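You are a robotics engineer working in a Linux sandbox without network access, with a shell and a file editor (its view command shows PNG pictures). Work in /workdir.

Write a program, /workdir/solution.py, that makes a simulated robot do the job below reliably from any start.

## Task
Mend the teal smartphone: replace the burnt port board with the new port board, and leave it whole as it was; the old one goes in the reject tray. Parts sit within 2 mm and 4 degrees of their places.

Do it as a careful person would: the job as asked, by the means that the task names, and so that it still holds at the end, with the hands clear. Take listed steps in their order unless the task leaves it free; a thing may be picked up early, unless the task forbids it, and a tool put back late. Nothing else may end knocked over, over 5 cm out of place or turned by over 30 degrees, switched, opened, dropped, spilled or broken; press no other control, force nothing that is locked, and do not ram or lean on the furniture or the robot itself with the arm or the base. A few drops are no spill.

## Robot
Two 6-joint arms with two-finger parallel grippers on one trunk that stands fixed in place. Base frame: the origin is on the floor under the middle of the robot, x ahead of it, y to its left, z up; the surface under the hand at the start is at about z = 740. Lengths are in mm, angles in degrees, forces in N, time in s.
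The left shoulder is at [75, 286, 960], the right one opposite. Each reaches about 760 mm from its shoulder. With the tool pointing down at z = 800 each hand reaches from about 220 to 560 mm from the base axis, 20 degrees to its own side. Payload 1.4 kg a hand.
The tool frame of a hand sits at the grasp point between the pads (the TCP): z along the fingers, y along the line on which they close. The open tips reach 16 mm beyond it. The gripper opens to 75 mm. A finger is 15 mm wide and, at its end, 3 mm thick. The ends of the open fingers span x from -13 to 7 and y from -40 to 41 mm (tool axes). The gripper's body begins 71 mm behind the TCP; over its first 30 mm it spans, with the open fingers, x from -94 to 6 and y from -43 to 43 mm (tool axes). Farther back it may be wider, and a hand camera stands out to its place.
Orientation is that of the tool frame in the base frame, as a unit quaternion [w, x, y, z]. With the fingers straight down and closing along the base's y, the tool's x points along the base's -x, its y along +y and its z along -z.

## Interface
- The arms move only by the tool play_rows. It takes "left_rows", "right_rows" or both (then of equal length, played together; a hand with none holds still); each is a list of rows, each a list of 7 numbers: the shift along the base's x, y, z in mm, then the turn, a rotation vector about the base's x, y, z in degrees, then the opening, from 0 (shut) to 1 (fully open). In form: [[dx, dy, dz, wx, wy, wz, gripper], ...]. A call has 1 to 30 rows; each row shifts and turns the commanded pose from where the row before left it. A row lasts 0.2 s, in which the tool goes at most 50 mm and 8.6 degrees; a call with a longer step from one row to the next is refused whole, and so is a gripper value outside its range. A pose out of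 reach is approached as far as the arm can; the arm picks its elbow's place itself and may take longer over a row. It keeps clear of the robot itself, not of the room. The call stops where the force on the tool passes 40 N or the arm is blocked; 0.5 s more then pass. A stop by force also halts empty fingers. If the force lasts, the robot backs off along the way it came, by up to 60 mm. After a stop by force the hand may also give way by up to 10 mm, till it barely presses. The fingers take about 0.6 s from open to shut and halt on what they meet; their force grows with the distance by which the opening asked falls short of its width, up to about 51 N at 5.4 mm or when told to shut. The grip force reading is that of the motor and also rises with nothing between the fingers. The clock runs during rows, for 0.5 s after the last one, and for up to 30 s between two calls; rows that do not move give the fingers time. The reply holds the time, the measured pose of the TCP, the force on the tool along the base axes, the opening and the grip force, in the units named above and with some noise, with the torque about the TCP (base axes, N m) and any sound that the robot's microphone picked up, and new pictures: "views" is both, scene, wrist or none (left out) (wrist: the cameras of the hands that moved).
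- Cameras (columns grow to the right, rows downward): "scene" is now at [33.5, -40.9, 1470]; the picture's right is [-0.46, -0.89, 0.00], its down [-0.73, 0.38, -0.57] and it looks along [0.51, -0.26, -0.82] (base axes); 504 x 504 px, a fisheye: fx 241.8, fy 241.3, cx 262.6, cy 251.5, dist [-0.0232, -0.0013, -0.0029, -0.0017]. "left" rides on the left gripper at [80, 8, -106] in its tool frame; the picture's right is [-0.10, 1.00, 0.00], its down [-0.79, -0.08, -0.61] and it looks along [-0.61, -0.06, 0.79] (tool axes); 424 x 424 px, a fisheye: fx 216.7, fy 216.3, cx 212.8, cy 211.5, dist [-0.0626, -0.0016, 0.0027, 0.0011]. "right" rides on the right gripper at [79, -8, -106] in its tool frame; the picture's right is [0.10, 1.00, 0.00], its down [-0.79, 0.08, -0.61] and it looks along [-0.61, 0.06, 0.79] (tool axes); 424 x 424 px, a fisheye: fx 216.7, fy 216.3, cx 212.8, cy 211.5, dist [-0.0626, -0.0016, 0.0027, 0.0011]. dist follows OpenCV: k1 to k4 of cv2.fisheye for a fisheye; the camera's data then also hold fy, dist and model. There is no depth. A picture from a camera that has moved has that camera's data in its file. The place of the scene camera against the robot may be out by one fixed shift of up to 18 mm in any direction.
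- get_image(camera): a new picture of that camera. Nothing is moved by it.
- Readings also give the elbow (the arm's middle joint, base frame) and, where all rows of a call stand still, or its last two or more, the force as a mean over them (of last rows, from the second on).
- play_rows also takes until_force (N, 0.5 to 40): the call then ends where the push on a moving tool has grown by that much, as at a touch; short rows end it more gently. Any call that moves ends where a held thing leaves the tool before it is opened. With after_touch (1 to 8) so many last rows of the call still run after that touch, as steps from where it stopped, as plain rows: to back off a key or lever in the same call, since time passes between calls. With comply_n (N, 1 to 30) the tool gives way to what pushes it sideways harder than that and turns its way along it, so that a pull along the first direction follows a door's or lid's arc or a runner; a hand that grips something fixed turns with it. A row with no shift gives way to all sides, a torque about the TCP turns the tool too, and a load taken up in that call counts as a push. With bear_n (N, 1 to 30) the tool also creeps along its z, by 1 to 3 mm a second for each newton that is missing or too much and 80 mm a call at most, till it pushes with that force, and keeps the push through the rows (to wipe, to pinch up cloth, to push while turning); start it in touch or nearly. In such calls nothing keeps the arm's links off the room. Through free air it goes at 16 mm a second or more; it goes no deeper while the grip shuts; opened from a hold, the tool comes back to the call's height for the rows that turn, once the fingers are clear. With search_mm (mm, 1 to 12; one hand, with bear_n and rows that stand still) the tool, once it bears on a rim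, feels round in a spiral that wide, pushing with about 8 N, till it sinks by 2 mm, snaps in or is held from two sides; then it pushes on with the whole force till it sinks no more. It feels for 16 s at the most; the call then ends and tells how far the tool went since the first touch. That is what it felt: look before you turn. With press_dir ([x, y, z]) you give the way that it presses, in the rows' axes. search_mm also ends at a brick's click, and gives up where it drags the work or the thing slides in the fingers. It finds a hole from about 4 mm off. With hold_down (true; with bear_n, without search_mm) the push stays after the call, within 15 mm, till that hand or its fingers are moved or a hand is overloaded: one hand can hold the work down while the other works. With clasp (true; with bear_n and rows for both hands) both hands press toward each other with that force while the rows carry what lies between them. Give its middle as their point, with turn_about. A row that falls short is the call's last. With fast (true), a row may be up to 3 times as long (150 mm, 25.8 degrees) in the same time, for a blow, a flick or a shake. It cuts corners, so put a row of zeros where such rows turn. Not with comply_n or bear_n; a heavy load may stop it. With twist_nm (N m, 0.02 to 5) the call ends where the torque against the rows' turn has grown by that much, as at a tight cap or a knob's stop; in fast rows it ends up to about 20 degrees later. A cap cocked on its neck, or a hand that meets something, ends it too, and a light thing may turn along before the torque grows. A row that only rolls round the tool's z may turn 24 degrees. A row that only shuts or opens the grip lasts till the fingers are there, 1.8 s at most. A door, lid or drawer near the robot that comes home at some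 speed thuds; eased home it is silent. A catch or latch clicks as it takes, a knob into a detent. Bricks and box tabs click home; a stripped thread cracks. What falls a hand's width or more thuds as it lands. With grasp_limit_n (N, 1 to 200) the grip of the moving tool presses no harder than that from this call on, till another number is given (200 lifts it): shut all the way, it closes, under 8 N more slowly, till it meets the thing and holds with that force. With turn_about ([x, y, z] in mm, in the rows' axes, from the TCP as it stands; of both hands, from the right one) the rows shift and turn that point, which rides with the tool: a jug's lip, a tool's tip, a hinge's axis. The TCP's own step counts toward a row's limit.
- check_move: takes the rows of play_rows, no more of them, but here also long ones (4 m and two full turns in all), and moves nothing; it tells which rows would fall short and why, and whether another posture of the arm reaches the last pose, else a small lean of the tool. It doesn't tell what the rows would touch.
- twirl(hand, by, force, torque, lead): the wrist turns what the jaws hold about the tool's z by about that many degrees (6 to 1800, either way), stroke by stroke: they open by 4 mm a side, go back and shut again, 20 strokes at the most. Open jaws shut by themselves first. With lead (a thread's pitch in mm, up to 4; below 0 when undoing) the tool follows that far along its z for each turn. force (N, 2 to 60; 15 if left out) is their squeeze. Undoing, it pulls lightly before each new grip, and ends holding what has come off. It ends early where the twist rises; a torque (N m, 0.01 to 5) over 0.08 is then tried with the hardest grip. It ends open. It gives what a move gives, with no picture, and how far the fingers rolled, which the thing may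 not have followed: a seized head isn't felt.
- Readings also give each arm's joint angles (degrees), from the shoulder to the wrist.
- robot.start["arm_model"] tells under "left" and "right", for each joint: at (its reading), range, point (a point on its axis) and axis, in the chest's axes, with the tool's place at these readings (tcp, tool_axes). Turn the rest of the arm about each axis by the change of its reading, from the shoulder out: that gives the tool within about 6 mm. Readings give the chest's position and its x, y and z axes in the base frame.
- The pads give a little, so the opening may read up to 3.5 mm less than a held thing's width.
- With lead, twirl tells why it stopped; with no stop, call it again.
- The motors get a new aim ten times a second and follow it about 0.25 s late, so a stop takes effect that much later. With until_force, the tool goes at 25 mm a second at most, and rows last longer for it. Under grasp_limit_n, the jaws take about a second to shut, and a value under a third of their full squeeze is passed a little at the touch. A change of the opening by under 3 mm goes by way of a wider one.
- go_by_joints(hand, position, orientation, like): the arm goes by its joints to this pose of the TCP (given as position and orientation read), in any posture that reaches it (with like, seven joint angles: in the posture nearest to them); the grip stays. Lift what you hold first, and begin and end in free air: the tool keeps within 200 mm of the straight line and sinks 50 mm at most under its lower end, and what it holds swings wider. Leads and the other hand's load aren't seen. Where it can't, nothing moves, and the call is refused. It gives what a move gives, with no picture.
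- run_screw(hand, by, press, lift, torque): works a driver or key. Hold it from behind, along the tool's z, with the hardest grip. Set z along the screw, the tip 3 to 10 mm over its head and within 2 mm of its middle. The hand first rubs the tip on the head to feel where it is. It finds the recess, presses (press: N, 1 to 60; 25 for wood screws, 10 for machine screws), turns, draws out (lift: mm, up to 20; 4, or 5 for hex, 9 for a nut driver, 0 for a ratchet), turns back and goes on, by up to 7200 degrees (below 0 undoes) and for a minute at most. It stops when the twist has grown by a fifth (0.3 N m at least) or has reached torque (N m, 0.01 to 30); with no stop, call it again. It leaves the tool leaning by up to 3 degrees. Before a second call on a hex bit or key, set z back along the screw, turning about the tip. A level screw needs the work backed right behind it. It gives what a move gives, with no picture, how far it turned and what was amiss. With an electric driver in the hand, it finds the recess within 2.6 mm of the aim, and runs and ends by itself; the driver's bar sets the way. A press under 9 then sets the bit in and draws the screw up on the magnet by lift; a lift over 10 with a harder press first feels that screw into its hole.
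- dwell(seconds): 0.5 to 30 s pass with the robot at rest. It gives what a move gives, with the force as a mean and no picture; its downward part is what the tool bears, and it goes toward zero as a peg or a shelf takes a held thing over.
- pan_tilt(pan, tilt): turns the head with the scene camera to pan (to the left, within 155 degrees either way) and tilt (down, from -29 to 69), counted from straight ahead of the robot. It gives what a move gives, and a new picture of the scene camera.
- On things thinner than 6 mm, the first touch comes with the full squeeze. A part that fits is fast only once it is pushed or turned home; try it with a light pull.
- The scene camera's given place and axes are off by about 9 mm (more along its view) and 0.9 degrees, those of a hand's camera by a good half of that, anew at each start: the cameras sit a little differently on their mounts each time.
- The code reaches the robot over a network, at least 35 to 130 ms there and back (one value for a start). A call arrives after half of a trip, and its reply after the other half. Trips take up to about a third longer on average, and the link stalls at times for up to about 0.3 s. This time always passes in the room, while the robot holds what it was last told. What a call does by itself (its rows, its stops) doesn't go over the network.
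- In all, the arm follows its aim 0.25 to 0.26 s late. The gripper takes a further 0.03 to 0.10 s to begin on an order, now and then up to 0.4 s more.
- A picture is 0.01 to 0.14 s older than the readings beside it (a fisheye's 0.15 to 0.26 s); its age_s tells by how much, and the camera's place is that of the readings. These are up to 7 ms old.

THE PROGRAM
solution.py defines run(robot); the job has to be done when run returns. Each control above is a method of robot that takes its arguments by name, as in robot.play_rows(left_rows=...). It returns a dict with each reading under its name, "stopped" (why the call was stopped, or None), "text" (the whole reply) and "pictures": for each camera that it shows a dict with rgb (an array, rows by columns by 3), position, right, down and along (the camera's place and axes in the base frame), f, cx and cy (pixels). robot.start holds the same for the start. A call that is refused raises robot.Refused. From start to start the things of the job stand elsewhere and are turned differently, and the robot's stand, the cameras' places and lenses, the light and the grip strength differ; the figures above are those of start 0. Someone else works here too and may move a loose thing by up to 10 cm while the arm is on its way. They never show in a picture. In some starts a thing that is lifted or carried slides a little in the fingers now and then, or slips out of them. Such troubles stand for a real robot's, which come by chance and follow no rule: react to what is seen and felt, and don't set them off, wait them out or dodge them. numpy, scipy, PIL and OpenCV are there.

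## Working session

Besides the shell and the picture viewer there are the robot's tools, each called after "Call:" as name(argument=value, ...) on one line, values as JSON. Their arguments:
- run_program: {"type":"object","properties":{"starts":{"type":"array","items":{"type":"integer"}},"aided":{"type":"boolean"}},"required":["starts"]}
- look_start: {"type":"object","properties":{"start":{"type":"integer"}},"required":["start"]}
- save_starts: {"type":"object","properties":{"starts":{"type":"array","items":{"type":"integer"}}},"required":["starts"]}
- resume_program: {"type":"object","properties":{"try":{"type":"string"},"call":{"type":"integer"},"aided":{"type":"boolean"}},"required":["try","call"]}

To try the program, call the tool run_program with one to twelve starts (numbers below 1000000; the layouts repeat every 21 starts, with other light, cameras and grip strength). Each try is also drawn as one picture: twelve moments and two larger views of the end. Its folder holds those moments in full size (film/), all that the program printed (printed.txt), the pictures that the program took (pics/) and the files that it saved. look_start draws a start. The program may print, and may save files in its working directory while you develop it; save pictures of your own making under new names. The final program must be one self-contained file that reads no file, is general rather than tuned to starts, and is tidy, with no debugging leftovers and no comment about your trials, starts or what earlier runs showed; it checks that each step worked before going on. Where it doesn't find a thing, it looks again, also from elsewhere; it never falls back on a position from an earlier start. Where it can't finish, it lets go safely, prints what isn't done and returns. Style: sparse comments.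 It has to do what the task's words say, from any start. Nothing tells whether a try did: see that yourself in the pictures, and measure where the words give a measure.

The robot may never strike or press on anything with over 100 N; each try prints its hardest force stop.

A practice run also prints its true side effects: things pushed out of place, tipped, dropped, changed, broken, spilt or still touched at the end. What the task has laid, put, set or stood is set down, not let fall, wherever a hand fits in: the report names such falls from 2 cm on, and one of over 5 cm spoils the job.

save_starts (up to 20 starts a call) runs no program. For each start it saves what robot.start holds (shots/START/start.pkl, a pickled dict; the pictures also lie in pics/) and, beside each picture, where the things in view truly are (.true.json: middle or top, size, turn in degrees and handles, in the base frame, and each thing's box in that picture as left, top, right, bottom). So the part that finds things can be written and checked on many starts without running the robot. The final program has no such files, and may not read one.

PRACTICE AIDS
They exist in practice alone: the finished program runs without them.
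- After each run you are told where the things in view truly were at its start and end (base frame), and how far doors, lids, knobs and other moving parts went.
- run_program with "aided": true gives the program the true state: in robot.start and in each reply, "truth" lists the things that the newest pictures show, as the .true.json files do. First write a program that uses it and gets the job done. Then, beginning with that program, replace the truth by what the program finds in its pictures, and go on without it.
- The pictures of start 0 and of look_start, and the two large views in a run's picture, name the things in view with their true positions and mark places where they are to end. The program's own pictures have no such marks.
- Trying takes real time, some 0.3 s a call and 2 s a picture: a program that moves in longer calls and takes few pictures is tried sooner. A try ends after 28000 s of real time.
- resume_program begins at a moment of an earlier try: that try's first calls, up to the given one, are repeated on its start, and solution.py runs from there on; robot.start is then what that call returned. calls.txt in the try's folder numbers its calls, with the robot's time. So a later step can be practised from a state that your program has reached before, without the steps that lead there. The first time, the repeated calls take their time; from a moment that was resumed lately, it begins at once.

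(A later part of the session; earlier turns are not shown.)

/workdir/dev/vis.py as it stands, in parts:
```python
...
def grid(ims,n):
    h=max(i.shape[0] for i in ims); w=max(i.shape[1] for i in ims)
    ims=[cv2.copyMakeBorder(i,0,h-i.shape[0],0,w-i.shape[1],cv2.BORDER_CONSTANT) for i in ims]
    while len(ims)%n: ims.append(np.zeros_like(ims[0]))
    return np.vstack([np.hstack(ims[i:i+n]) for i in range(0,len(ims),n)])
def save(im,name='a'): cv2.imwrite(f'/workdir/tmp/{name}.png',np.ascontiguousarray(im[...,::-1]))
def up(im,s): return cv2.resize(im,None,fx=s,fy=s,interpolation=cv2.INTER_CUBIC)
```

Call:
run_program(starts=[3,5,7,8,9,10,12,13,14,15,17,19], aided=true)

```text
start 3: the program ran to its end; ended at 26 s after 22 calls; force stops 0; side effects: none; picture: runs/006_start3/film.png
truly, at the start (base frame, mm): new port board middle [385.0, 50.0, 759.0], turned -90.0 degrees; back cover middle [455.0, -115.0, 782.0], turned -90.0 degrees; scrap top [490.0, 90.0, 752.0], turned -90.0 degrees; phone holder middle [455.0, -115.0, 761.0], turned -90.0 degrees; blue job board middle [435.0, -115.0, 772.0], turned -90.0 degrees; reject tray middle [490.0, 90.0, 759.0], turned -90.0 degrees; folded blue t-shirt middle [351.0, 399.0, 769.0], turned -179.0 degrees; folded blue t-shirt middle [355.0, 393.0, 749.0], turned 179.0 degrees; phone repair leaflet middle [718.0, -31.0, 873.0], turned -78.0 degrees
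truly, at the end (base frame, mm): new port board middle [385.0, 50.0, 759.0], turned -90.0 degrees; back cover middle [455.0, -115.0, 782.0], turned -90.0 degrees; scrap top [490.0, 90.0, 752.0], turned -90.0 degrees; phone holder middle [455.0, -115.0, 761.0], turned -90.0 degrees; blue job board middle [435.0, -115.0, 772.0], turned -90.0 degrees; reject tray middle [490.0, 90.0, 759.0], turned -90.0 degrees; folded blue t-shirt middle [351.0, 399.0, 769.0], turned -179.0 degrees; phone repair leaflet middle [718.0, -31.0, 873.0], turned -78.0 degrees; folded blue t-shirt middle [355.0, 393.0, 749.0], turned 179.0 degrees
 left t 2.0 cmd [ 280.  300. 1000.] err [ 3.4  1.9 -0.9] rerr [ 0.6 -0.2  0.3] F [5.2, -1.0, 1.6] w 75.0 0.1 None
 right t 4.0 cmd [ 385. -285.  900.] err [-4.   0.7 -0.1] rerr [ 0.   0.7 -0.1] F [-6.1, 0.7, -1.7] w 75.0 0.1 None
 right t 5.6 cmd [ 385. -285.  815.] err [3.5 0.4 5.3] rerr [ 0.  -0.6 -0.1] F [-0.4, 0.7, 1.1] w 75.0 0.0 None
 right t 7.5 cmd [ 385. -285.  815.] err [ 3.3 -0.3  4.2] rerr [ 0.  -0.7 -0.2] F [0.9, -0.1, 0.7] w 49.0 0.1 None
 right t 9.3 cmd [ 385. -285.  815.] err [ 3.3 -0.5  4.2] rerr [ 0.  -0.7 -0.2] F [-0.1, -0.1, 1.1] w 25.0 0.1 None
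 right t 11.3 cmd [ 385. -285.  815.] err [ 3.1 -0.7  4.1] rerr [ 0.  -0.6  0.2] F [-0.5, 0.0, 1.3] w 4.0 0.1 None
 right t 12.8 cmd [ 435. -215.  860.] err [ 0.4 -4.5  2.5] rerr [ 0.2 -0.3  0. ] F [-6.5, -1.2, -1.1] w 75.0 0.1 None
 right t 14.8 cmd [ 455. -115.  850.] err [ 3.  -1.5  3.6] rerr [ 0.6 -0.5  0.1] F [-5.8, -1.9, 0.1] w 75.0 0.0 None
 right t 17.5 cmd [ 440. -105.  850.] err [-1.1 -1.9 -6.4] rerr [-0.2  1.  -0.5] F [5.4, 1.1, -0.8] w 75.0 0.0 None
 right t 20.2 cmd [435. -75. 850.] err [ 0.1 -2.5 -5.6] rerr [-0.2  0.9 -0.6] F [4.3, 2.0, 0.9] w 75.0 0.1 None
 right t 21.9 cmd [445. -60. 820.] err [-0.7 -2.5  3.7] rerr [0.1 0.4 0. ] F [-5.2, -4.2, -0.3] w 23.0 0.0 None
 right t 24.6 cmd [445. -60. 765.] err [ 3.8  1.1 24.5] rerr [ 0.4 -0.6  0. ] F [2.4, 2.2, 8.6] w 23.0 0.1 None
 right t 25.9 cmd [445. -60. 850.] err [ -1.2  -2.8 -10.7] rerr [-0.8  1.   0.1] F [-0.3, -0.5, -1.9] w 23.0 0.0 None

start 5: the program ran to its end; ended at 25 s after 22 calls; force stops 0; side effects: none; picture: runs/006_start5/film.png
truly, at the start (base frame, mm): new port board middle [335.0, 50.0, 759.0], turned -90.0 degrees; back cover middle [405.0, -115.0, 782.0], turned -90.0 degrees; scrap top [440.0, 90.0, 752.0], turned -90.0 degrees; phone holder middle [405.0, -115.0, 761.0], turned -90.0 degrees; blue job board middle [385.0, -115.0, 772.0], turned -90.0 degrees; reject tray middle [440.0, 90.0, 759.0], turned -90.0 degrees; folded blue t-shirt middle [301.0, 399.0, 769.0], turned -179.0 degrees; folded blue t-shirt middle [305.0, 393.0, 749.0], turned 179.0 degrees; blue t-shirt middle [512.0, -545.0, 796.0], its own corners (two of the hem, then the upper outer ends) [[449.0, -605.0, 745.0], [497.0, -598.0, 745.0], [631.0, -550.0, 745.0], [512.0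, -640.0, 745.0]], the middle of its top edge [579.0, -540.0, 815.0], 11% lying open; phone repair leaflet middle [691.0, -18.0, 873.0], turned -90.0 degrees; wash tub middle [521.0, -545.0, 762.0], turned 90.0 degrees
truly, at the end (base frame, mm): new port board middle [335.0, 50.0, 759.0], turned -90.0 degrees; back cover middle [405.0, -115.0, 782.0], turned -90.0 degrees; scrap top [440.0, 90.0, 752.0], turned -90.0 degrees; phone holder middle [405.0, -115.0, 761.0], turned -90.0 degrees; blue job board middle [385.0, -115.0, 772.0], turned -90.0 degrees; reject tray middle [440.0, 90.0, 759.0], turned -90.0 degrees; folded blue t-shirt middle [301.0, 399.0, 769.0], turned -179.0 degrees; folded blue t-shirt middle [305.0, 393.0, 749.0], turned 179.0 degrees; phone repair leaflet middle [691.0, -18.0, 873.0], turned -90.0 degrees; red t-shirt middle [600.0, 449.0, 788.0], its own corners (two of the hem, then the upper outer ends) [[714.0, 400.0, 746.0], [594.0, 406.0, 746.0], [616.0, 357.0, 746.0], [697.0, 487.0, 777.0]], the middle of its top edge [652.0, 464.0, 824.0], 12% lying open; wash tub middle [602.0, 458.0, 762.0], turned 90.0 degrees
 left t 2.4 cmd [ 280.  300. 1000.] err [ 1.2  1.5 -5.1] rerr [0.8 0.6 0.2] F [-0.3, -0.9, -2.4] w 75.0 0.0 None
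 right t 3.8 cmd [ 335. -285.  900.] err [-0.8  1.9  1. ] rerr [ 0.1 -0.2 -0.1] F [3.1, 1.5, 0.7] w 75.0 0.0 None
 right t 5.3 cmd [ 335. -285.  815.] err [ 2.1 -0.6  4.9] rerr [ 0.1 -0.7 -0.2] F [0.3, -0.1, 1.2] w 75.0 0.0 None
 right t 7.2 cmd [ 335. -285.  815.] err [ 0.2 -0.7  3.4] rerr [ 0.1 -0.6 -0.2] F [0.4, 0.2, 1.0] w 49.0 0.1 None
 right t 9.0 cmd [ 335. -285.  815.] err [ 0.1 -0.8  3.3] rerr [ 0.1 -0.5 -0.2] F [0.6, 1.1, 1.5] w 25.0 0.1 None
 right t 10.9 cmd [ 335. -285.  815.] err [ 0.  -0.8  3.2] rerr [ 0.1 -0.5 -0.2] F [-1.2, 0.2, 1.4] w 4.0 0.1 None
 right t 12.3 cmd [ 385. -215.  860.] err [-1.2 -1.   0.9] rerr [ 0.3 -0.3  0.3] F [-2.7, -1.7, -0.3] w 75.0 0.0 None
 right t 14.3 cmd [ 405. -115.  850.] err [-0.7  0.   0.8] rerr [ 0.7 -0.3  0.5] F [-4.0, -2.8, -0.2] w 75.0 0.0 None
 right t 16.9 cmd [ 390. -105.  850.] err [ 1.4  0.1 -1.4] rerr [ 0.1  0.4 -0.7] F [2.6, 0.9, -0.5] w 75.0 0.1 None
 right t 19.6 cmd [385. -75. 850.] err [-0.6  0.1 -5.7] rerr [-0.4  0.7 -0.8] F [3.6, 2.1, -0.1] w 75.0 0.0 None
 right t 21.2 cmd [395. -60. 820.] err [ 0.5 -1.3  1.4] rerr [ 0.2 -0.1  0. ] F [-3.1, -2.5, 0.8] w 23.0 0.0 None
 right t 23.9 cmd [395. -60. 765.] err [ 3.9  2.5 25.8] rerr [ 0.4 -0.9  0. ] F [0.4, 0.6, 11.6] w 23.0 0.2 None
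 right t 25.1 cmd [395. -60. 850.] err [ 0.  -1.9 -6.6] rerr [-0.6  0.5  0.1] F [-0.7, -1.9, -1.9] w 23.0 0.1 None

start 7: the program ran to its end; ended at 25 s after 22 calls; force stops 0; side effects: none; picture: runs/006_start7/film.png
truly, at the start (base frame, mm): new port board middle [385.0, 0.0, 759.0], turned -90.0 degrees; back cover middle [455.0, -165.0, 782.0], turned -90.0 degrees; scrap top [476.0, 20.0, 752.0], turned -104.0 degrees; phone holder middle [455.0, -165.0, 761.0], turned -90.0 degrees; blue job board middle [435.0, -165.0, 772.0], turned -90.0 degrees; reject tray middle [476.0, 20.0, 759.0], turned -104.0 degrees; folded blue t-shirt middle [351.0, 349.0, 769.0], turned -179.0 degrees; folded blue t-shirt middle [355.0, 343.0, 749.0], turned 179.0 degrees; phone repair leaflet middle [710.0, -45.0, 873.0], turned -102.0 degrees
truly, at the end (base frame, mm): new port board middle [385.0, 0.0, 759.0], turned -90.0 degrees; back cover middle [455.0, -165.0, 782.0], turned -90.0 degrees; scrap top [476.0, 20.0, 752.0], turned -104.0 degrees; phone holder middle [455.0, -165.0, 761.0], turned -90.0 degrees; blue job board middle [435.0, -165.0, 772.0], turned -90.0 degrees; reject tray middle [476.0, 20.0, 759.0], turned -104.0 degrees; folded blue t-shirt middle [351.0, 349.0, 769.0], turned -179.0 degrees; folded blue t-shirt middle [355.0, 343.0, 749.0], turned 179.0 degrees; phone repair leaflet middle [710.0, -45.0, 873.0], turned -102.0 degrees; red t-shirt middle [650.0, 399.0, 788.0], its own corners (two of the hem, then the upper outer ends) [[764.0, 350.0, 746.0], [644.0, 356.0, 746.0], [666.0, 307.0, 746.0], [747.0, 437.0, 777.0]], the middle of its top edge [702.0, 414.0, 824.0], 12% lying open
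 left t 2.4 cmd [ 280.  300. 1000.] err [ 0.7  1.2 -5.2] rerr [0.7 0.9 0.3] F [0.3, -0.7, -2.2] w 75.1 0.2 None
 right t 4.1 cmd [ 385. -335.  900.] err [-3.3  0.5  3.2] rerr [ 0.  -0.1 -0.3] F [-3.8, 1.3, 0.0] w 75.1 0.2 None
 right t 5.7 cmd [ 385. -335.  815.] err [ 3.1 -0.7  6.1] rerr [-0.1 -0.7 -0.3] F [0.2, 0.7, 0.9] w 75.1 0.1 None
 right t 7.5 cmd [ 385. -335.  815.] err [ 2.  -1.   4.4] rerr [-0.1 -0.7 -0.3] F [0.1, 0.0, 1.7] w 49.0 0.1 None
 right t 9.3 cmd [ 385. -335.  815.] err [ 2.  -0.7  4.2] rerr [-0.1 -0.6 -0.2] F [-1.7, 0.4, 0.9] w 25.0 0.1 None
 right t 11.1 cmd [ 385. -335.  815.] err [ 1.9 -1.1  4.2] rerr [-0.1 -0.6 -0.2] F [-1.0, 0.2, 1.5] w 4.0 0.0 None
 right t 12.6 cmd [ 435. -265.  860.] err [-1.1 -1.   2.2] rerr [ 0.1 -0.6  0. ] F [-6.5, -1.6, -0.8] w 75.1 0.0 None
 right t 14.5 cmd [ 455. -165.  850.] err [-1.7  0.5  3.1] rerr [ 0.6 -0.5  0.1] F [-2.8, -0.5, -0.1] w 75.1 0.2 None
 right t 17.1 cmd [ 440. -155.  850.] err [-0.9 -2.6 -6.2] rerr [-0.1  0.8 -1. ] F [4.0, 1.5, -1.2] w 75.1 0.0 None
 right t 19.8 cmd [ 435. -125.  850.] err [-0.5 -1.3 -6.3] rerr [-0.1  0.7 -0.9] F [2.9, 2.0, -0.3] w 75.1 0.0 None
 right t 21.4 cmd [ 445. -110.  820.] err [-1.6 -3.4  2.3] rerr [0.  0.6 0. ] F [-3.0, -2.9, 0.5] w 22.9 0.1 None
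 right t 24.0 cmd [ 445. -110.  765.] err [ 4.1  0.1 22.7] rerr [ 0.2 -0.6  0.1] F [0.7, 1.4, 8.9] w 22.9 0.4 None
 right t 25.2 cmd [ 445. -110.  850.] err [ 0.3 -1.1 -6.6] rerr [-0.4  0.6  0. ] F [-0.4, -0.4, -1.1] w 22.9 0.1 None

start 8: the program ran to its end; ended at 27 s after 22 calls; force stops 0; side effects: none; picture: runs/006_start8/film.png
truly, at the start (base frame, mm): new port board middle [385.0, -50.0, 759.0], turned -90.0 degrees; back cover middle [455.0, -215.0, 782.0], turned -90.0 degrees; scrap top [490.0, -10.0, 752.0], turned -90.0 degrees; phone holder middle [455.0, -215.0, 761.0], turned -90.0 degrees; blue job board middle [435.0, -215.0, 772.0], turned -90.0 degrees; reject tray middle [490.0, -10.0, 759.0], turned -90.0 degrees; folded blue t-shirt middle [351.0, 299.0, 769.0], turned -179.0 degrees; folded blue t-shirt middle [355.0, 293.0, 749.0], turned 179.0 degrees
truly, at the end (base frame, mm): new port board middle [385.0, -50.0, 759.0], turned -90.0 degrees; back cover middle [455.0, -215.0, 782.0], turned -90.0 degrees; scrap top [490.0, -10.0, 752.0], turned -90.0 degrees; phone holder middle [455.0, -215.0, 761.0], turned -90.0 degrees; blue job board middle [435.0, -215.0, 772.0], turned -90.0 degrees; reject tray middle [490.0, -10.0, 759.0], turned -90.0 degrees; folded blue t-shirt middle [351.0, 299.0, 769.0], turned -179.0 degrees; folded blue t-shirt middle [355.0, 293.0, 749.0], turned 179.0 degrees; phone repair leaflet middle [743.0, -120.0, 873.0], turned -100.0 degrees; red t-shirt middle [650.0, 349.0, 788.0], its own corners (two of the hem, then the upper outer ends) [[764.0, 300.0, 746.0], [644.0, 306.0, 746.0], [666.0, 257.0, 746.0], [747.0, 387.0, 777.0]], the middle of its top edge [702.0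, 364.0, 824.0], 12% lying open; wash tub middle [652.0, 358.0, 762.0], turned 90.0 degrees
 left t 2.4 cmd [ 280.  300. 1000.] err [ 0.   0.2 -4.9] rerr [ 0.8  0.7 -0.1] F [-2.3, -1.3, -2.2] w 74.9 0.0 None
 right t 4.0 cmd [ 385. -385.  900.] err [-3.1  3.7  1.9] rerr [-0.1  0.1 -0.1] F [-6.2, 1.8, -1.2] w 74.9 0.0 None
 right t 5.7 cmd [ 385. -385.  815.] err [2.4 2.2 5.7] rerr [-0.2 -0.7 -0.1] F [0.9, 0.6, 1.9] w 74.9 0.1 None
 right t 7.6 cmd [ 385. -385.  815.] err [1.8 2.5 4.1] rerr [-0.3 -0.7 -0.1] F [0.4, -0.1, 1.8] w 49.0 0.0 None
 right t 9.5 cmd [ 385. -385.  815.] err [0.5 3.1 2.8] rerr [-0.2 -0.2  0. ] F [-2.5, 1.2, 1.5] w 24.8 0.0 None
 right t 11.5 cmd [ 385. -385.  815.] err [0.5 2.7 2.8] rerr [-0.2 -0.3 -0.1] F [-1.8, 0.9, 1.4] w 3.8 0.0 None
 right t 13.0 cmd [ 435. -315.  860.] err [-0.2 -1.2  2.1] rerr [ 0.1 -0.5 -0.1] F [-5.1, -1.6, -0.6] w 74.9 0.1 None
 right t 15.0 cmd [ 455. -215.  850.] err [-0.8  0.4  3.3] rerr [ 0.5 -0.3  0. ] F [-4.7, -1.7, -0.6] w 74.9 0.0 None
 right t 17.8 cmd [ 440. -205.  850.] err [-1.9 -1.5 -4.9] rerr [-0.2  1.1 -0.5] F [3.6, 0.4, -0.7] w 74.9 0.1 None
 right t 20.5 cmd [ 435. -175.  850.] err [-1.2 -3.1 -5.9] rerr [-0.2  0.9 -0.9] F [3.7, 1.8, 0.1] w 74.9 0.0 None
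 right t 22.3 cmd [ 445. -160.  820.] err [-1.4 -3.9  2.8] rerr [-0.2  0.3  0. ] F [-2.7, -1.4, 1.0] w 22.0 0.0 None
 right t 25.0 cmd [ 445. -160.  765.] err [ 4.4 -0.6 25. ] rerr [-0.  -0.8 -0.1] F [-1.2, -0.4, 9.7] w 22.0 0.0 None
 right t 26.5 cmd [ 445. -160.  850.] err [-1.4 -3.3 -7.5] rerr [-0.8  0.6 -0.2] F [-3.7, -2.1, -2.0] w 22.0 0.0 None

start 9: the program ran to its end; ended at 26 s after 22 calls; force stops 0; side effects: none; picture: runs/006_start9/film.png
truly, at the start (base frame, mm): new port board middle [335.0, 100.0, 759.0], turned -90.0 degrees; back cover middle [405.0, -65.0, 782.0], turned -90.0 degrees; scrap top [440.0, 140.0, 752.0], turned -90.0 degrees; phone holder middle [405.0, -65.0, 761.0], turned -90.0 degrees; blue job board middle [385.0, -65.0, 772.0], turned -90.0 degrees; reject tray middle [440.0, 140.0, 759.0], turned -90.0 degrees; folded blue t-shirt middle [301.0, 449.0, 769.0], turned -179.0 degrees; folded blue t-shirt middle [305.0, 443.0, 749.0], turned 179.0 degrees; phone repair leaflet middle [699.0, -11.0, 873.0], turned -88.0 degrees; blue t-shirt middle [512.0, -495.0, 796.0], its own corners (two of the hem, then the upper outer ends) [[449.0, -554.0, 745.0], [497.0, -548.0, 745.0], [631.0, -499.0, 745.0], [513.0, -589.0, 745.0]], the middle of its top edge [579.0, -490.0, 815.0], 11% lying open
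truly, at the end (base frame, mm): new port board middle [335.0, 100.0, 759.0], turned -90.0 degrees; back cover middle [405.0, -65.0, 782.0], turned -90.0 degrees; scrap top [440.0, 140.0, 752.0], turned -90.0 degrees; phone holder middle [405.0, -65.0, 761.0], turned -90.0 degrees; blue job board middle [385.0, -65.0, 772.0], turned -90.0 degrees; reject tray middle [440.0, 140.0, 759.0], turned -90.0 degrees; folded blue t-shirt middle [301.0, 449.0, 769.0], turned -179.0 degrees; phone repair leaflet middle [699.0, -11.0, 873.0], turned -88.0 degrees; folded blue t-shirt middle [305.0, 443.0, 749.0], turned 179.0 degrees; red t-shirt middle [600.0, 500.0, 788.0], its own corners (two of the hem, then the upper outer ends) [[714.0, 450.0, 746.0], [594.0, 457.0, 746.0], [615.0, 408.0, 746.0], [697.0, 537.0, 777.0]], the middle of its top edge [652.0, 514.0, 824.0], 12% lying open
 left t 1.8 cmd [ 280.  300. 1000.] err [ 3.4  0.2 -1.8] rerr [ 0.5 -0.   0.3] F [2.3, -0.8, 1.2] w 75.0 0.1 None
 right t 3.4 cmd [ 335. -235.  900.] err [0.2 1.2 0.5] rerr [-0.6 -0.3  0.1] F [-0.6, 1.0, 0.6] w 75.0 0.0 None
 right t 5.0 cmd [ 335. -235.  815.] err [1.9 1.5 4.2] rerr [-0.5 -0.9  0.1] F [0.1, 1.1, 1.5] w 75.0 0.0 None
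 right t 7.0 cmd [ 335. -235.  815.] err [1.8 1.4 4. ] rerr [ 0.  -0.8  0. ] F [0.5, 0.4, 1.4] w 49.0 0.0 None
 right t 8.9 cmd [ 335. -235.  815.] err [1.5 1.1 3.4] rerr [ 0.  -0.7  0. ] F [0.7, 0.9, 0.6] w 25.0 0.0 None
 right t 10.8 cmd [ 335. -235.  815.] err [0.8 1.  2.8] rerr [ 0.  -0.7  0. ] F [-0.5, 1.3, 0.7] w 4.0 0.1 None
 right t 12.4 cmd [ 385. -165.  860.] err [-1.1 -0.6  0.6] rerr [ 0.1 -0.5 -0.1] F [-4.7, -1.9, -0.5] w 75.0 0.0 None
 right t 14.4 cmd [405. -65. 850.] err [ 2.4 -2.3  2.3] rerr [ 0.5 -0.5 -0.1] F [-3.9, -3.7, -0.3] w 75.0 0.1 None
 right t 17.1 cmd [390. -55. 850.] err [ 3.2 -0.8  2.5] rerr [ 0.4 -0.2 -1. ] F [1.1, 0.5, 1.8] w 75.0 0.1 None
 right t 19.8 cmd [385. -25. 850.] err [ 2.  -0.5  1.9] rerr [ 0.3 -0.  -0.8] F [0.0, 0.5, -0.2] w 75.0 0.0 None
 right t 21.6 cmd [395. -10. 820.] err [-0.7 -4.   3. ] rerr [ 0.1  0.1 -0.4] F [-4.2, -4.3, 0.4] w 22.8 0.0 None
 right t 24.3 cmd [395. -10. 765.] err [ 3.   0.8 28.3] rerr [ 0.7 -0.7 -0.3] F [-1.0, 0.1, 9.9] w 22.6 0.1 None
 right t 25.6 cmd [395. -10. 850.] err [ -0.6  -4.4 -11. ] rerr [-0.8  0.8 -0.3] F [1.5, 2.2, -1.3] w 22.8 0.1 None

start 10: the program ran to its end; ended at 25 s after 22 calls; force stops 0; side effects: none; picture: runs/006_start10/film.png
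truly, at the start (base frame, mm): new port board middle [335.0, -50.0, 759.0], turned -90.0 degrees; back cover middle [405.0, -215.0, 782.0], turned -90.0 degrees; scrap top [440.0, -10.0, 752.0], turned -90.0 degrees; phone holder middle [405.0, -215.0, 761.0], turned -90.0 degrees; blue job board middle [385.0, -215.0, 772.0], turned -90.0 degrees; reject tray middle [440.0, -10.0, 759.0], turned -90.0 degrees; folded blue t-shirt middle [301.0, 299.0, 769.0], turned -179.0 degrees; folded blue t-shirt middle [305.0, 293.0, 749.0], turned 179.0 degrees; phone repair leaflet middle [681.0, -141.0, 873.0], turned -103.0 degrees
truly, at the end (base frame, mm): new port board middle [335.0, -50.0, 759.0], turned -90.0 degrees; back cover middle [405.0, -215.0, 782.0], turned -90.0 degrees; scrap top [440.0, -10.0, 752.0], turned -90.0 degrees; phone holder middle [405.0, -215.0, 761.0], turned -90.0 degrees; blue job board middle [385.0, -215.0, 772.0], turned -90.0 degrees; reject tray middle [440.0, -10.0, 759.0], turned -90.0 degrees; folded blue t-shirt middle [301.0, 299.0, 769.0], turned -179.0 degrees; phone repair leaflet middle [681.0, -141.0, 873.0], turned -103.0 degrees; red t-shirt middle [600.0, 349.0, 788.0], its own corners (two of the hem, then the upper outer ends) [[714.0, 300.0, 746.0], [594.0, 306.0, 746.0], [616.0, 257.0, 746.0], [697.0, 387.0, 777.0]], the middle of its top edge [652.0, 364.0, 824.0], 12% lying open; wash tub middle [602.0, 358.0, 762.0], turned 90.0 degrees
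 left t 2.4 cmd [ 280.  300. 1000.] err [ 1.1 -0.5 -0.8] rerr [0.1 0.3 0.3] F [1.0, -0.7, 0.8] w 74.9 0.0 None
 right t 4.3 cmd [ 335. -385.  900.] err [1.2 1.4 4.2] rerr [-0.2 -0.7 -0.2] F [1.5, -0.1, 2.0] w 74.9 0.0 None
 right t 5.9 cmd [ 335. -385.  815.] err [3.1 0.  4.4] rerr [-0.2 -0.6 -0.2] F [0.4, 0.0, 1.9] w 74.9 0.0 None
 right t 7.7 cmd [ 335. -385.  815.] err [2.2 0.5 2.8] rerr [-0.2 -0.3 -0.2] F [0.6, -0.2, 0.9] w 48.8 0.1 None
 right t 9.5 cmd [ 335. -385.  815.] err [2.  0.3 2.8] rerr [-0.2 -0.3 -0.2] F [0.0, 1.1, 0.9] w 25.1 0.0 None
 right t 11.3 cmd [ 335. -385.  815.] err [1.9 0.2 2.7] rerr [-0.2 -0.5  0. ] F [-0.6, 0.7, -0.4] w 4.0 0.0 None
 right t 12.8 cmd [ 385. -315.  860.] err [-0.4 -1.3  1.1] rerr [ 0.1 -0.5  0.2] F [-4.8, 0.3, -0.3] w 74.6 0.0 None
 right t 14.7 cmd [ 405. -215.  850.] err [ 0.3 -0.9  1.8] rerr [ 0.5 -0.6  0.2] F [-4.2, -1.9, 0.0] w 74.6 0.0 None
 right t 17.4 cmd [ 390. -205.  850.] err [-0.2 -1.4 -4. ] rerr [-0.2  1.  -0.6] F [3.1, 0.1, 0.5] w 74.6 0.1 None
 right t 20.0 cmd [ 385. -175.  850.] err [ 0.5 -0.7 -4.3] rerr [-0.3  1.  -0.9] F [2.6, 1.2, -1.2] w 74.6 0.0 None
 right t 21.6 cmd [ 395. -160.  820.] err [-2.  -3.7  1.6] rerr [0.1 0.4 0. ] F [-2.9, -2.0, 0.8] w 22.1 0.1 None
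 right t 24.2 cmd [ 395. -160.  765.] err [ 4.   0.7 25.2] rerr [ 0.2 -0.6  0. ] F [-2.6, -0.6, 12.1] w 21.8 0.1 None
 right t 25.4 cmd [ 395. -160.  850.] err [-0.8 -2.2 -6.1] rerr [-0.5  0.3  0. ] F [-0.9, -0.7, -1.5] w 22.1 0.0 None

start 12: the program ran to its end; ended at 24 s after 22 calls; force stops 0; side effects: none; picture: runs/006_start12/film.png
truly, at the start (base frame, mm): new port board middle [385.0, 50.0, 759.0], turned -90.0 degrees; back cover middle [455.0, -115.0, 782.0], turned -90.0 degrees; scrap top [490.0, 90.0, 752.0], turned -90.0 degrees; phone holder middle [455.0, -115.0, 761.0], turned -90.0 degrees; blue job board middle [435.0, -115.0, 772.0], turned -90.0 degrees; reject tray middle [490.0, 90.0, 759.0], turned -90.0 degrees; folded blue t-shirt middle [351.0, 399.0, 769.0], turned -179.0 degrees; folded blue t-shirt middle [355.0, 393.0, 749.0], turned 179.0 degrees
truly, at the end (base frame, mm): new port board middle [385.0, 50.0, 759.0], turned -90.0 degrees; back cover middle [455.0, -115.0, 782.0], turned -90.0 degrees; scrap top [490.0, 90.0, 752.0], turned -90.0 degrees; phone holder middle [455.0, -115.0, 761.0], turned -90.0 degrees; blue job board middle [435.0, -115.0, 772.0], turned -90.0 degrees; reject tray middle [490.0, 90.0, 759.0], turned -90.0 degrees; folded blue t-shirt middle [351.0, 399.0, 769.0], turned -179.0 degrees; folded blue t-shirt middle [355.0, 393.0, 749.0], turned 179.0 degrees; phone repair leaflet middle [755.0, -45.0, 873.0], turned -99.0 degrees
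 left t 1.8 cmd [ 280.  300. 1000.] err [ 3.7  0.5 -1.6] rerr [ 0.5 -0.3  0.1] F [2.2, -1.8, 1.3] w 75.0 0.0 None
 right t 3.5 cmd [ 385. -285.  900.] err [-2.6  0.2  1.7] rerr [-0.1  0.  -0.3] F [-5.1, 0.4, -1.2] w 75.0 0.2 None
 right t 5.1 cmd [ 385. -285.  815.] err [3.9 0.1 5. ] rerr [-0.1 -0.9 -0.2] F [-2.7, 0.7, 2.1] w 75.0 0.1 None
 right t 6.9 cmd [ 385. -285.  815.] err [2.5 0.7 3.1] rerr [-0.1 -0.3 -0.2] F [-1.2, 0.1, 0.7] w 49.0 0.1 None
 right t 8.7 cmd [ 385. -285.  815.] err [2.5 0.7 3.1] rerr [-0.1 -0.3 -0.2] F [-1.9, -0.7, 0.7] w 25.0 0.1 None
 right t 10.5 cmd [ 385. -285.  815.] err [2.5 0.7 3. ] rerr [-0.1 -0.3 -0.2] F [-2.2, 0.3, 0.0] w 4.0 0.1 None
 right t 11.9 cmd [ 435. -215.  860.] err [-1.4 -1.4  0.9] rerr [ 0.1 -0.3  0.1] F [-6.2, -1.8, -1.2] w 74.6 0.1 None
 right t 13.8 cmd [ 455. -115.  850.] err [-1.4 -1.9  2.8] rerr [ 0.5 -0.5  0.2] F [-5.4, -2.2, -0.7] w 74.6 0.1 None
 right t 16.4 cmd [ 440. -105.  850.] err [-1.2 -2.3 -6.9] rerr [-0.4  1.  -0.6] F [2.6, 1.1, -0.2] w 74.6 0.0 None
 right t 19.0 cmd [435. -75. 850.] err [-1.3 -2.2 -5.8] rerr [-0.3  0.8 -0.8] F [4.7, 3.3, 0.6] w 74.6 0.1 None
 right t 20.6 cmd [445. -60. 820.] err [-1.  -3.4  4.5] rerr [0.1 0.2 0. ] F [-4.3, -3.2, 0.3] w 22.8 0.0 None
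 right t 23.2 cmd [445. -60. 765.] err [ 3.5  0.4 26.5] rerr [ 0.5 -0.6  0. ] F [-0.3, 0.9, 9.7] w 22.9 0.4 None
 right t 24.4 cmd [445. -60. 850.] err [ -0.4  -3.5 -11. ] rerr [-0.9  1.2  0. ] F [1.1, 0.5, -2.2] w 22.8 0.1 None

start 13: the program ran to its end; ended at 26 s after 22 calls; force stops 0; side effects: none; picture: runs/006_start13/film.png
truly, at the start (base frame, mm): new port board middle [335.0, 0.0, 759.0], turned -90.0 degrees; back cover middle [405.0, -165.0, 782.0], turned -90.0 degrees; scrap top [440.0, 40.0, 752.0], turned -90.0 degrees; phone holder middle [405.0, -165.0, 761.0], turned -90.0 degrees; blue job board middle [385.0, -165.0, 772.0], turned -90.0 degrees; reject tray middle [440.0, 40.0, 759.0], turned -90.0 degrees; folded blue t-shirt middle [301.0, 349.0, 769.0], turned -179.0 degrees; folded blue t-shirt middle [305.0, 343.0, 749.0], turned 179.0 degrees; phone repair leaflet middle [698.0, -69.0, 873.0], turned -87.0 degrees; blue t-shirt middle [512.0, -595.0, 796.0], its own corners (two of the hem, then the upper outer ends) [[449.0, -655.0, 745.0], [497.0, -648.0, 745.0], [631.0, -600.0, 745.0], [512.0, -690.0, 745.0]], the middle of its top edge [579.0, -590.0, 815.0], 11% lying open
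truly, at the end (base frame, mm): new port board middle [335.0, 0.0, 759.0], turned -90.0 degrees; back cover middle [405.0, -165.0, 782.0], turned -90.0 degrees; scrap top [440.0, 40.0, 752.0], turned -90.0 degrees; phone holder middle [405.0, -165.0, 761.0], turned -90.0 degrees; blue job board middle [385.0, -165.0, 772.0], turned -90.0 degrees; reject tray middle [440.0, 40.0, 759.0], turned -90.0 degrees; folded blue t-shirt middle [301.0, 349.0, 769.0], turned -179.0 degrees; folded blue t-shirt middle [305.0, 343.0, 749.0], turned 179.0 degrees; phone repair leaflet middle [698.0, -69.0, 873.0], turned -87.0 degrees; red t-shirt middle [600.0, 399.0, 788.0], its own corners (two of the hem, then the upper outer ends) [[714.0, 350.0, 746.0], [594.0, 356.0, 746.0], [616.0, 307.0, 746.0], [697.0, 437.0, 777.0]], the middle of its top edge [652.0, 414.0, 824.0], 12% lying open; wash tub middle [602.0, 408.0, 762.0], turned 90.0 degrees
 left t 2.2 cmd [ 280.  300. 1000.] err [ 0.9 -0.1 -2.6] rerr [0.7 0.6 0.2] F [-0.6, -0.9, -2.4] w 75.0 0.0 None
 right t 3.8 cmd [ 335. -335.  900.] err [3.7 0.  4.4] rerr [ 0.  -0.5 -0.2] F [0.0, 1.1, 0.3] w 75.0 0.0 None
 right t 5.4 cmd [ 335. -335.  815.] err [4.1 0.6 5.3] rerr [ 0.  -0.5 -0.2] F [0.3, 0.4, 1.0] w 75.0 0.1 None
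 right t 7.3 cmd [ 335. -335.  815.] err [2.8 1.4 2.8] rerr [ 0.  -0.2 -0.1] F [1.0, -0.3, 1.0] w 48.9 0.1 None
 right t 9.2 cmd [ 335. -335.  815.] err [2.5 0.7 2.1] rerr [ 0.  -0.3 -0.1] F [1.6, 0.6, -0.4] w 25.0 0.1 None
 right t 11.1 cmd [ 335. -335.  815.] err [2.5 1.  2.1] rerr [ 0.  -0.3 -0.1] F [1.4, 0.0, -0.1] w 4.0 0.1 None
 right t 12.6 cmd [ 385. -265.  860.] err [-1.8 -1.   1.9] rerr [ 0.3 -0.5  0.1] F [-4.6, -1.6, -0.2] w 74.5 0.1 None
 right t 14.6 cmd [ 405. -165.  850.] err [-1.2  0.7  4.3] rerr [ 0.8 -0.5  0.2] F [-3.9, -2.3, -0.7] w 74.5 0.1 None
 right t 17.3 cmd [ 390. -155.  850.] err [-1.4 -0.6 -4.3] rerr [-0.3  1.  -0.7] F [3.0, 2.1, -1.7] w 74.5 0.0 None
 right t 20.0 cmd [ 385. -125.  850.] err [-0.2 -0.8 -5. ] rerr [-0.2  0.6 -0.6] F [3.2, 1.9, -1.0] w 74.5 0.1 None
 right t 21.7 cmd [ 395. -110.  820.] err [-3.9 -2.7  1.4] rerr [-0.1  0.6  0. ] F [-2.9, -2.9, 0.1] w 22.3 0.1 None
 right t 24.4 cmd [ 395. -110.  765.] err [ 3.6  2.  26.8] rerr [ 0.5 -0.5 -0.1] F [-0.6, 2.3, 12.9] w 22.3 0.8 None
 right t 25.7 cmd [ 395. -110.  850.] err [-0.1 -0.9 -6.5] rerr [-0.4  0.7  0. ] F [-2.1, -1.0, -0.9] w 22.3 0.1 None

start 14: the program ran to its end; ended at 25 s after 22 calls; force stops 0; side effects: none; picture: runs/006_start14/film.png
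truly, at the start (base frame, mm): new port board middle [335.0, 100.0, 759.0], turned -90.0 degrees; back cover middle [405.0, -65.0, 782.0], turned -90.0 degrees; scrap top [440.0, 140.0, 752.0], turned -90.0 degrees; phone holder middle [405.0, -65.0, 761.0], turned -90.0 degrees; blue job board middle [385.0, -65.0, 772.0], turned -90.0 degrees; reject tray middle [440.0, 140.0, 759.0], turned -90.0 degrees; folded blue t-shirt middle [301.0, 449.0, 769.0], turned -179.0 degrees; phone repair leaflet middle [669.0, 64.0, 873.0], turned -77.0 degrees; folded blue t-shirt middle [305.0, 443.0, 749.0], turned 179.0 degrees
truly, at the end (base frame, mm): new port board middle [335.0, 100.0, 759.0], turned -90.0 degrees; back cover middle [405.0, -65.0, 782.0], turned -90.0 degrees; scrap top [440.0, 140.0, 752.0], turned -90.0 degrees; phone holder middle [405.0, -65.0, 761.0], turned -90.0 degrees; blue job board middle [385.0, -65.0, 772.0], turned -90.0 degrees; reject tray middle [440.0, 140.0, 759.0], turned -90.0 degrees; phone repair leaflet middle [669.0, 64.0, 873.0], turned -77.0 degrees; folded blue t-shirt middle [301.0, 449.0, 769.0], turned -179.0 degrees; folded blue t-shirt middle [305.0, 443.0, 749.0], turned 179.0 degrees; red t-shirt middle [600.0, 500.0, 788.0], its own corners (two of the hem, then the upper outer ends) [[714.0, 450.0, 746.0], [594.0, 457.0, 746.0], [615.0, 408.0, 746.0], [697.0, 537.0, 777.0]], the middle of its top edge [652.0, 514.0, 824.0], 12% lying open
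 left t 2.0 cmd [ 280.  300. 1000.] err [ 4.1 -1.4 -0.2] rerr [ 0.6 -0.2  0. ] F [2.4, -0.7, 2.6] w 75.0 0.1 None
 right t 3.8 cmd [ 335. -235.  900.] err [-2.2  0.5 -1.6] rerr [-0.6  0.5  0. ] F [-0.4, 0.6, 0.1] w 75.0 0.0 None
 right t 5.3 cmd [ 335. -235.  815.] err [1.5 1.5 4.7] rerr [-0.3 -0.7 -0.1] F [0.1, 0.7, 1.6] w 75.0 0.0 None
 right t 7.2 cmd [ 335. -235.  815.] err [0.3 1.6 3.7] rerr [-0.3 -0.7 -0.1] F [-0.2, 1.3, 1.2] w 49.0 0.1 None
 right t 9.0 cmd [ 335. -235.  815.] err [0.1 1.5 3.6] rerr [-0.3 -0.7 -0.1] F [0.5, -0.4, 1.3] w 25.0 0.1 None
 right t 10.9 cmd [ 335. -235.  815.] err [0.1 1.5 3.6] rerr [-0.3 -0.6 -0.1] F [0.0, 0.4, 0.8] w 4.0 0.1 None
 right t 12.4 cmd [ 385. -165.  860.] err [-0.5  0.1 -1. ] rerr [-0.1 -0.6  0. ] F [-6.7, -2.9, -0.6] w 75.0 0.1 None
 right t 14.4 cmd [405. -65. 850.] err [0.7 1.5 2.7] rerr [ 0.3 -0.8  0.1] F [-3.0, -2.9, -0.3] w 75.0 0.0 None
 right t 17.1 cmd [390. -55. 850.] err [3.2 1.3 2.5] rerr [ 0.4 -0.3 -0.6] F [2.3, 0.9, 0.2] w 75.0 0.0 None
 right t 19.7 cmd [385. -25. 850.] err [ 0.5 -0.7 -0.4] rerr [ 0.1  0.2 -0.5] F [2.4, 2.1, 0.3] w 75.0 0.1 None
 right t 21.4 cmd [395. -10. 820.] err [ 0.2 -1.1  5.4] rerr [ 0.2 -0.   0. ] F [-2.1, -2.6, 0.1] w 22.9 0.1 None
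 right t 24.0 cmd [395. -10. 765.] err [ 2.7  1.7 28.2] rerr [ 0.6 -0.6 -0.1] F [-1.4, -0.6, 9.7] w 22.8 0.2 None
 right t 25.3 cmd [395. -10. 850.] err [ -0.9  -3.4 -13.8] rerr [-1.1  1.1  0. ] F [-1.7, -1.9, -1.9] w 22.9 0.0 None

start 15: the program ran to its end; ended at 26 s after 22 calls; force stops 0; side effects: none; picture: runs/006_start15/film.png
truly, at the start (base frame, mm): new port board middle [385.0, -50.0, 759.0], turned -90.0 degrees; back cover middle [455.0, -215.0, 782.0], turned -90.0 degrees; scrap top [490.0, -10.0, 752.0], turned -90.0 degrees; phone holder middle [455.0, -215.0, 761.0], turned -90.0 degrees; blue job board middle [435.0, -215.0, 772.0], turned -90.0 degrees; reject tray middle [490.0, -10.0, 759.0], turned -90.0 degrees; folded blue t-shirt middle [351.0, 299.0, 769.0], turned -179.0 degrees; folded blue t-shirt middle [355.0, 293.0, 749.0], turned 179.0 degrees; phone repair leaflet middle [693.0, -183.0, 873.0], turned -87.0 degrees
truly, at the end (base frame, mm): new port board middle [385.0, -50.0, 759.0], turned -90.0 degrees; back cover middle [455.0, -215.0, 782.0], turned -90.0 degrees; scrap top [490.0, -10.0, 752.0], turned -90.0 degrees; phone holder middle [455.0, -215.0, 761.0], turned -90.0 degrees; blue job board middle [435.0, -215.0, 772.0], turned -90.0 degrees; reject tray middle [490.0, -10.0, 759.0], turned -90.0 degrees; folded blue t-shirt middle [351.0, 299.0, 769.0], turned -179.0 degrees; phone repair leaflet middle [693.0, -183.0, 873.0], turned -87.0 degrees; folded blue t-shirt middle [355.0, 293.0, 749.0], turned 179.0 degrees; red t-shirt middle [650.0, 349.0, 788.0], its own corners (two of the hem, then the upper outer ends) [[764.0, 300.0, 746.0], [644.0, 306.0, 746.0], [666.0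, 257.0, 746.0], [747.0, 387.0, 777.0]], the middle of its top edge [702.0, 364.0, 824.0], 12% lying open; wash tub middle [652.0, 358.0, 762.0], turned 90.0 degrees
 left t 2.4 cmd [ 280.  300. 1000.] err [ 2.7  1.4 -2.2] rerr [0.7 0.1 0.2] F [-0.1, -0.8, -0.7] w 75.1 0.1 None
 right t 4.4 cmd [ 385. -385.  900.] err [-4.2  3.3  2.9] rerr [ 0.2  0.  -0.1] F [-0.8, 1.1, -0.1] w 75.1 0.1 None
 right t 5.9 cmd [ 385. -385.  815.] err [1.5 1.6 2.2] rerr [ 0.1 -0.6 -0.1] F [0.4, -0.2, 0.7] w 75.1 0.2 None
 right t 7.8 cmd [ 385. -385.  815.] err [1.5 1.5 2.2] rerr [ 0.1 -0.6 -0.1] F [-0.4, 0.7, 0.8] w 49.0 0.1 None
 right t 9.7 cmd [ 385. -385.  815.] err [1.4 1.5 2.1] rerr [ 0.1 -0.6 -0.1] F [-0.2, -0.4, 0.8] w 25.2 0.1 None
 right t 11.6 cmd [ 385. -385.  815.] err [1.3 1.4 2. ] rerr [ 0.1 -0.6 -0.2] F [-0.2, 0.4, 1.7] w 4.1 0.1 None
 right t 13.0 cmd [ 435. -315.  860.] err [-2.2 -1.9  2.9] rerr [ 0.2 -0.9 -0.1] F [-6.5, -0.1, -1.1] w 75.1 0.1 None
 right t 15.0 cmd [ 455. -215.  850.] err [0.9 0.  3. ] rerr [ 0.6 -0.9 -0.1] F [-4.8, -1.4, -1.0] w 75.1 0.0 None
 right t 17.7 cmd [ 440. -205.  850.] err [-1.4 -2.6 -5.6] rerr [ 0.1  0.9 -0.4] F [3.9, 1.0, -1.1] w 75.1 0.2 None
 right t 20.3 cmd [ 435. -175.  850.] err [-0.9 -1.7 -4.8] rerr [-0.1  0.9 -0.6] F [3.5, 2.0, -1.2] w 75.1 0.1 None
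 right t 22.0 cmd [ 445. -160.  820.] err [-1.9 -3.1  1.6] rerr [0.  0.3 0. ] F [-3.1, -2.2, -0.3] w 22.8 0.0 None
 right t 24.6 cmd [ 445. -160.  765.] err [ 3.9 -0.1 27.5] rerr [-0.1 -1.1 -0.2] F [-1.2, 0.3, 11.0] w 22.4 0.1 None
 right t 25.9 cmd [ 445. -160.  850.] err [-0.1 -2.6 -6.3] rerr [-0.6  0.3 -0.2] F [0.4, -0.4, -2.0] w 22.8 0.1 None

start 17: the program ran to its end; ended at 26 s after 22 calls; force stops 0; side effects: none; picture: runs/006_start17/film.png
truly, at the start (base frame, mm): new port board middle [385.0, -50.0, 759.0], turned -90.0 degrees; back cover middle [455.0, -215.0, 782.0], turned -90.0 degrees; scrap top [490.0, -10.0, 752.0], turned -90.0 degrees; phone holder middle [455.0, -215.0, 761.0], turned -90.0 degrees; blue job board middle [435.0, -215.0, 772.0], turned -90.0 degrees; reject tray middle [490.0, -10.0, 759.0], turned -90.0 degrees; folded blue t-shirt middle [351.0, 299.0, 769.0], turned -179.0 degrees; folded blue t-shirt middle [355.0, 293.0, 749.0], turned 179.0 degrees
truly, at the end (base frame, mm): new port board middle [385.0, -50.0, 759.0], turned -90.0 degrees; back cover middle [455.0, -215.0, 782.0], turned -90.0 degrees; scrap top [490.0, -10.0, 752.0], turned -90.0 degrees; phone holder middle [455.0, -215.0, 761.0], turned -90.0 degrees; blue job board middle [435.0, -215.0, 772.0], turned -90.0 degrees; reject tray middle [490.0, -10.0, 759.0], turned -90.0 degrees; folded blue t-shirt middle [351.0, 299.0, 769.0], turned -179.0 degrees; folded blue t-shirt middle [355.0, 293.0, 749.0], turned 179.0 degrees; phone repair leaflet middle [722.0, -162.0, 873.0], turned -89.0 degrees; red t-shirt middle [650.0, 349.0, 788.0], its own corners (two of the hem, then the upper outer ends) [[764.0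, 300.0, 746.0], [644.0, 306.0, 746.0], [666.0, 257.0, 746.0], [747.0, 387.0, 777.0]], the middle of its top edge [702.0, 364.0, 824.0], 12% lying open
 left t 2.5 cmd [ 280.  300. 1000.] err [ 0.6  2.2 -4.9] rerr [0.6 0.6 0.2] F [1.6, 0.4, 0.0] w 75.0 0.0 None
 right t 4.5 cmd [ 385. -385.  900.] err [-6.2  3.3 -1.1] rerr [ 0.2  0.3 -0.2] F [-5.8, 2.2, -1.5] w 75.0 0.0 None
 right t 6.0 cmd [ 385. -385.  815.] err [0.6 1.3 4.2] rerr [-0.1 -0.9  0. ] F [0.4, -1.0, 0.4] w 75.0 0.1 None
 right t 8.2 cmd [ 385. -385.  815.] err [0.  1.6 3.4] rerr [-0.1 -0.7  0. ] F [-1.3, 0.4, 1.1] w 49.0 0.1 None
 right t 10.1 cmd [ 385. -385.  815.] err [-0.2  1.2  2.9] rerr [-0.1 -0.7  0. ] F [0.8, 0.4, 2.1] w 25.0 0.1 None
 right t 11.8 cmd [ 385. -385.  815.] err [-0.2  1.6  2.9] rerr [-0.1 -0.7  0. ] F [-0.8, -1.2, 0.6] w 4.0 0.1 None
 right t 13.2 cmd [ 435. -315.  860.] err [-2.3 -1.2  1.2] rerr [ 0.3 -0.2  0.1] F [-6.9, 0.8, -1.3] w 74.6 0.2 None
 right t 15.2 cmd [ 455. -215.  850.] err [0.4 1.7 2.3] rerr [ 0.6 -0.3  0.2] F [-1.8, -0.7, -0.2] w 74.6 0.0 None
 right t 17.8 cmd [ 440. -205.  850.] err [-0.4  0.  -5. ] rerr [ 0.1  1.  -0.6] F [3.2, 1.0, 0.5] w 74.6 0.1 None
 right t 20.4 cmd [ 435. -175.  850.] err [-0.3 -0.5 -5.2] rerr [ 0.2  0.8 -0.5] F [3.7, 2.3, -0.7] w 74.6 0.0 None
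 right t 22.0 cmd [ 445. -160.  820.] err [-1.4 -0.6  1.8] rerr [0.1 0.2 0.2] F [-3.3, -1.9, 0.8] w 22.4 0.0 None
 right t 24.6 cmd [ 445. -160.  765.] err [ 2.6  0.9 25.4] rerr [ 0.3 -0.6  0.1] F [-2.2, 0.6, 10.2] w 22.4 0.4 None
 right t 25.8 cmd [ 445. -160.  850.] err [-1.6 -1.5 -7.2] rerr [-0.2  0.7  0.2] F [-1.1, 0.1, -1.3] w 22.4 0.2 None

start 19: the program ran to its end; ended at 27 s after 22 calls; force stops 0; side effects: none; picture: runs/006_start19/film.png
truly, at the start (base frame, mm): new port board middle [335.0, 0.0, 759.0], turned -90.0 degrees; back cover middle [405.0, -165.0, 782.0], turned -90.0 degrees; scrap top [440.0, 40.0, 752.0], turned -90.0 degrees; phone holder middle [405.0, -165.0, 761.0], turned -90.0 degrees; blue job board middle [385.0, -165.0, 772.0], turned -90.0 degrees; reject tray middle [440.0, 40.0, 759.0], turned -90.0 degrees; folded blue t-shirt middle [301.0, 349.0, 769.0], turned -179.0 degrees; folded blue t-shirt middle [305.0, 343.0, 749.0], turned 179.0 degrees; phone repair leaflet middle [705.0, -130.0, 873.0], turned -82.0 degrees
truly, at the end (base frame, mm): new port board middle [335.0, 0.0, 759.0], turned -90.0 degrees; back cover middle [405.0, -165.0, 782.0], turned -90.0 degrees; scrap top [440.0, 40.0, 752.0], turned -90.0 degrees; phone holder middle [405.0, -165.0, 761.0], turned -90.0 degrees; blue job board middle [385.0, -165.0, 772.0], turned -90.0 degrees; reject tray middle [440.0, 40.0, 759.0], turned -90.0 degrees; folded blue t-shirt middle [301.0, 349.0, 769.0], turned -179.0 degrees; folded blue t-shirt middle [305.0, 343.0, 749.0], turned 179.0 degrees; phone repair leaflet middle [705.0, -130.0, 873.0], turned -82.0 degrees; red t-shirt middle [600.0, 399.0, 788.0], its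 own corners (two of the hem, then the upper outer ends) [[714.0, 350.0, 746.0], [594.0, 356.0, 746.0], [616.0, 307.0, 746.0], [697.0, 437.0, 777.0]], the middle of its top edge [652.0, 414.0, 824.0], 12% lying open; wash tub middle [602.0, 408.0, 762.0], turned 90.0 degrees
 left t 2.3 cmd [ 280.  300. 1000.] err [-0.4 -0.1 -4.2] rerr [0.6 0.8 0.2] F [-1.0, -0.6, -1.9] w 74.9 0.0 None
 right t 4.1 cmd [ 335. -335.  900.] err [0.9 0.7 3.8] rerr [-0.1 -0.6 -0.1] F [1.9, 0.2, 0.7] w 74.9 0.0 None
 right t 5.8 cmd [ 335. -335.  815.] err [ 3.5 -0.1  3.3] rerr [-0.2 -0.7 -0.2] F [-0.3, -0.3, 2.2] w 74.9 0.1 None
 right t 7.8 cmd [ 335. -335.  815.] err [2.3 0.4 1. ] rerr [-0.1 -0.3 -0.1] F [0.4, -0.2, 0.8] w 49.0 0.1 None
 right t 9.8 cmd [ 335. -335.  815.] err [2.2 0.1 1. ] rerr [-0.1 -0.3 -0.2] F [-1.0, 0.0, 1.6] w 25.1 0.0 None
 right t 11.7 cmd [ 335. -335.  815.] err [2.1 0.4 0.9] rerr [-0.1 -0.3 -0.1] F [-0.3, 0.4, 0.6] w 4.2 0.3 None
 right t 13.3 cmd [ 385. -265.  860.] err [-1.3 -1.7  0.8] rerr [ 0.1 -0.6  0. ] F [-6.5, -1.4, -0.5] w 74.5 0.0 None
 right t 15.3 cmd [ 405. -165.  850.] err [ 0.  -0.6  3.9] rerr [ 0.5 -0.5  0.1] F [-3.5, -1.8, 0.6] w 74.5 0.2 None
 right t 18.1 cmd [ 390. -155.  850.] err [ 0.1 -1.  -4.1] rerr [-0.2  0.7 -0.7] F [2.8, 1.1, -0.2] w 74.5 0.0 None
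 right t 20.9 cmd [ 385. -125.  850.] err [ 0.4 -1.9 -3.4] rerr [-0.3  0.5 -0.6] F [2.7, 0.9, -0.4] w 74.5 0.1 None
 right t 22.7 cmd [ 395. -110.  820.] err [-2.9 -4.2  1.7] rerr [-0.1  0.2  0. ] F [-2.5, -1.9, 0.8] w 22.8 0.0 None
 right t 25.5 cmd [ 395. -110.  765.] err [ 2.6  0.  26.4] rerr [ 0.2 -0.8  0. ] F [-2.8, -2.3, 11.4] w 22.8 1.0 None
 right t 26.9 cmd [ 395. -110.  850.] err [-1.6 -3.3 -5.9] rerr [-0.5  0.2  0. ] F [0.7, 0.0, -2.9] w 22.8 0.1 None
```

```bash
cd /workdir; python3 - <<'E'
import sys; sys.path.insert(0,'dev')
from vis import *
L=pickle.load(open('runs/006_start3/log.pkl','rb'))
ims=[r['pictures']['right']['rgb'] for t,r in L if t=='f']
save(grid([up((255*(i[150:330,90:330]/255.)**0.55).astype(np.uint8),4) for i in ims],2))
E
```

```text
(no output)
```

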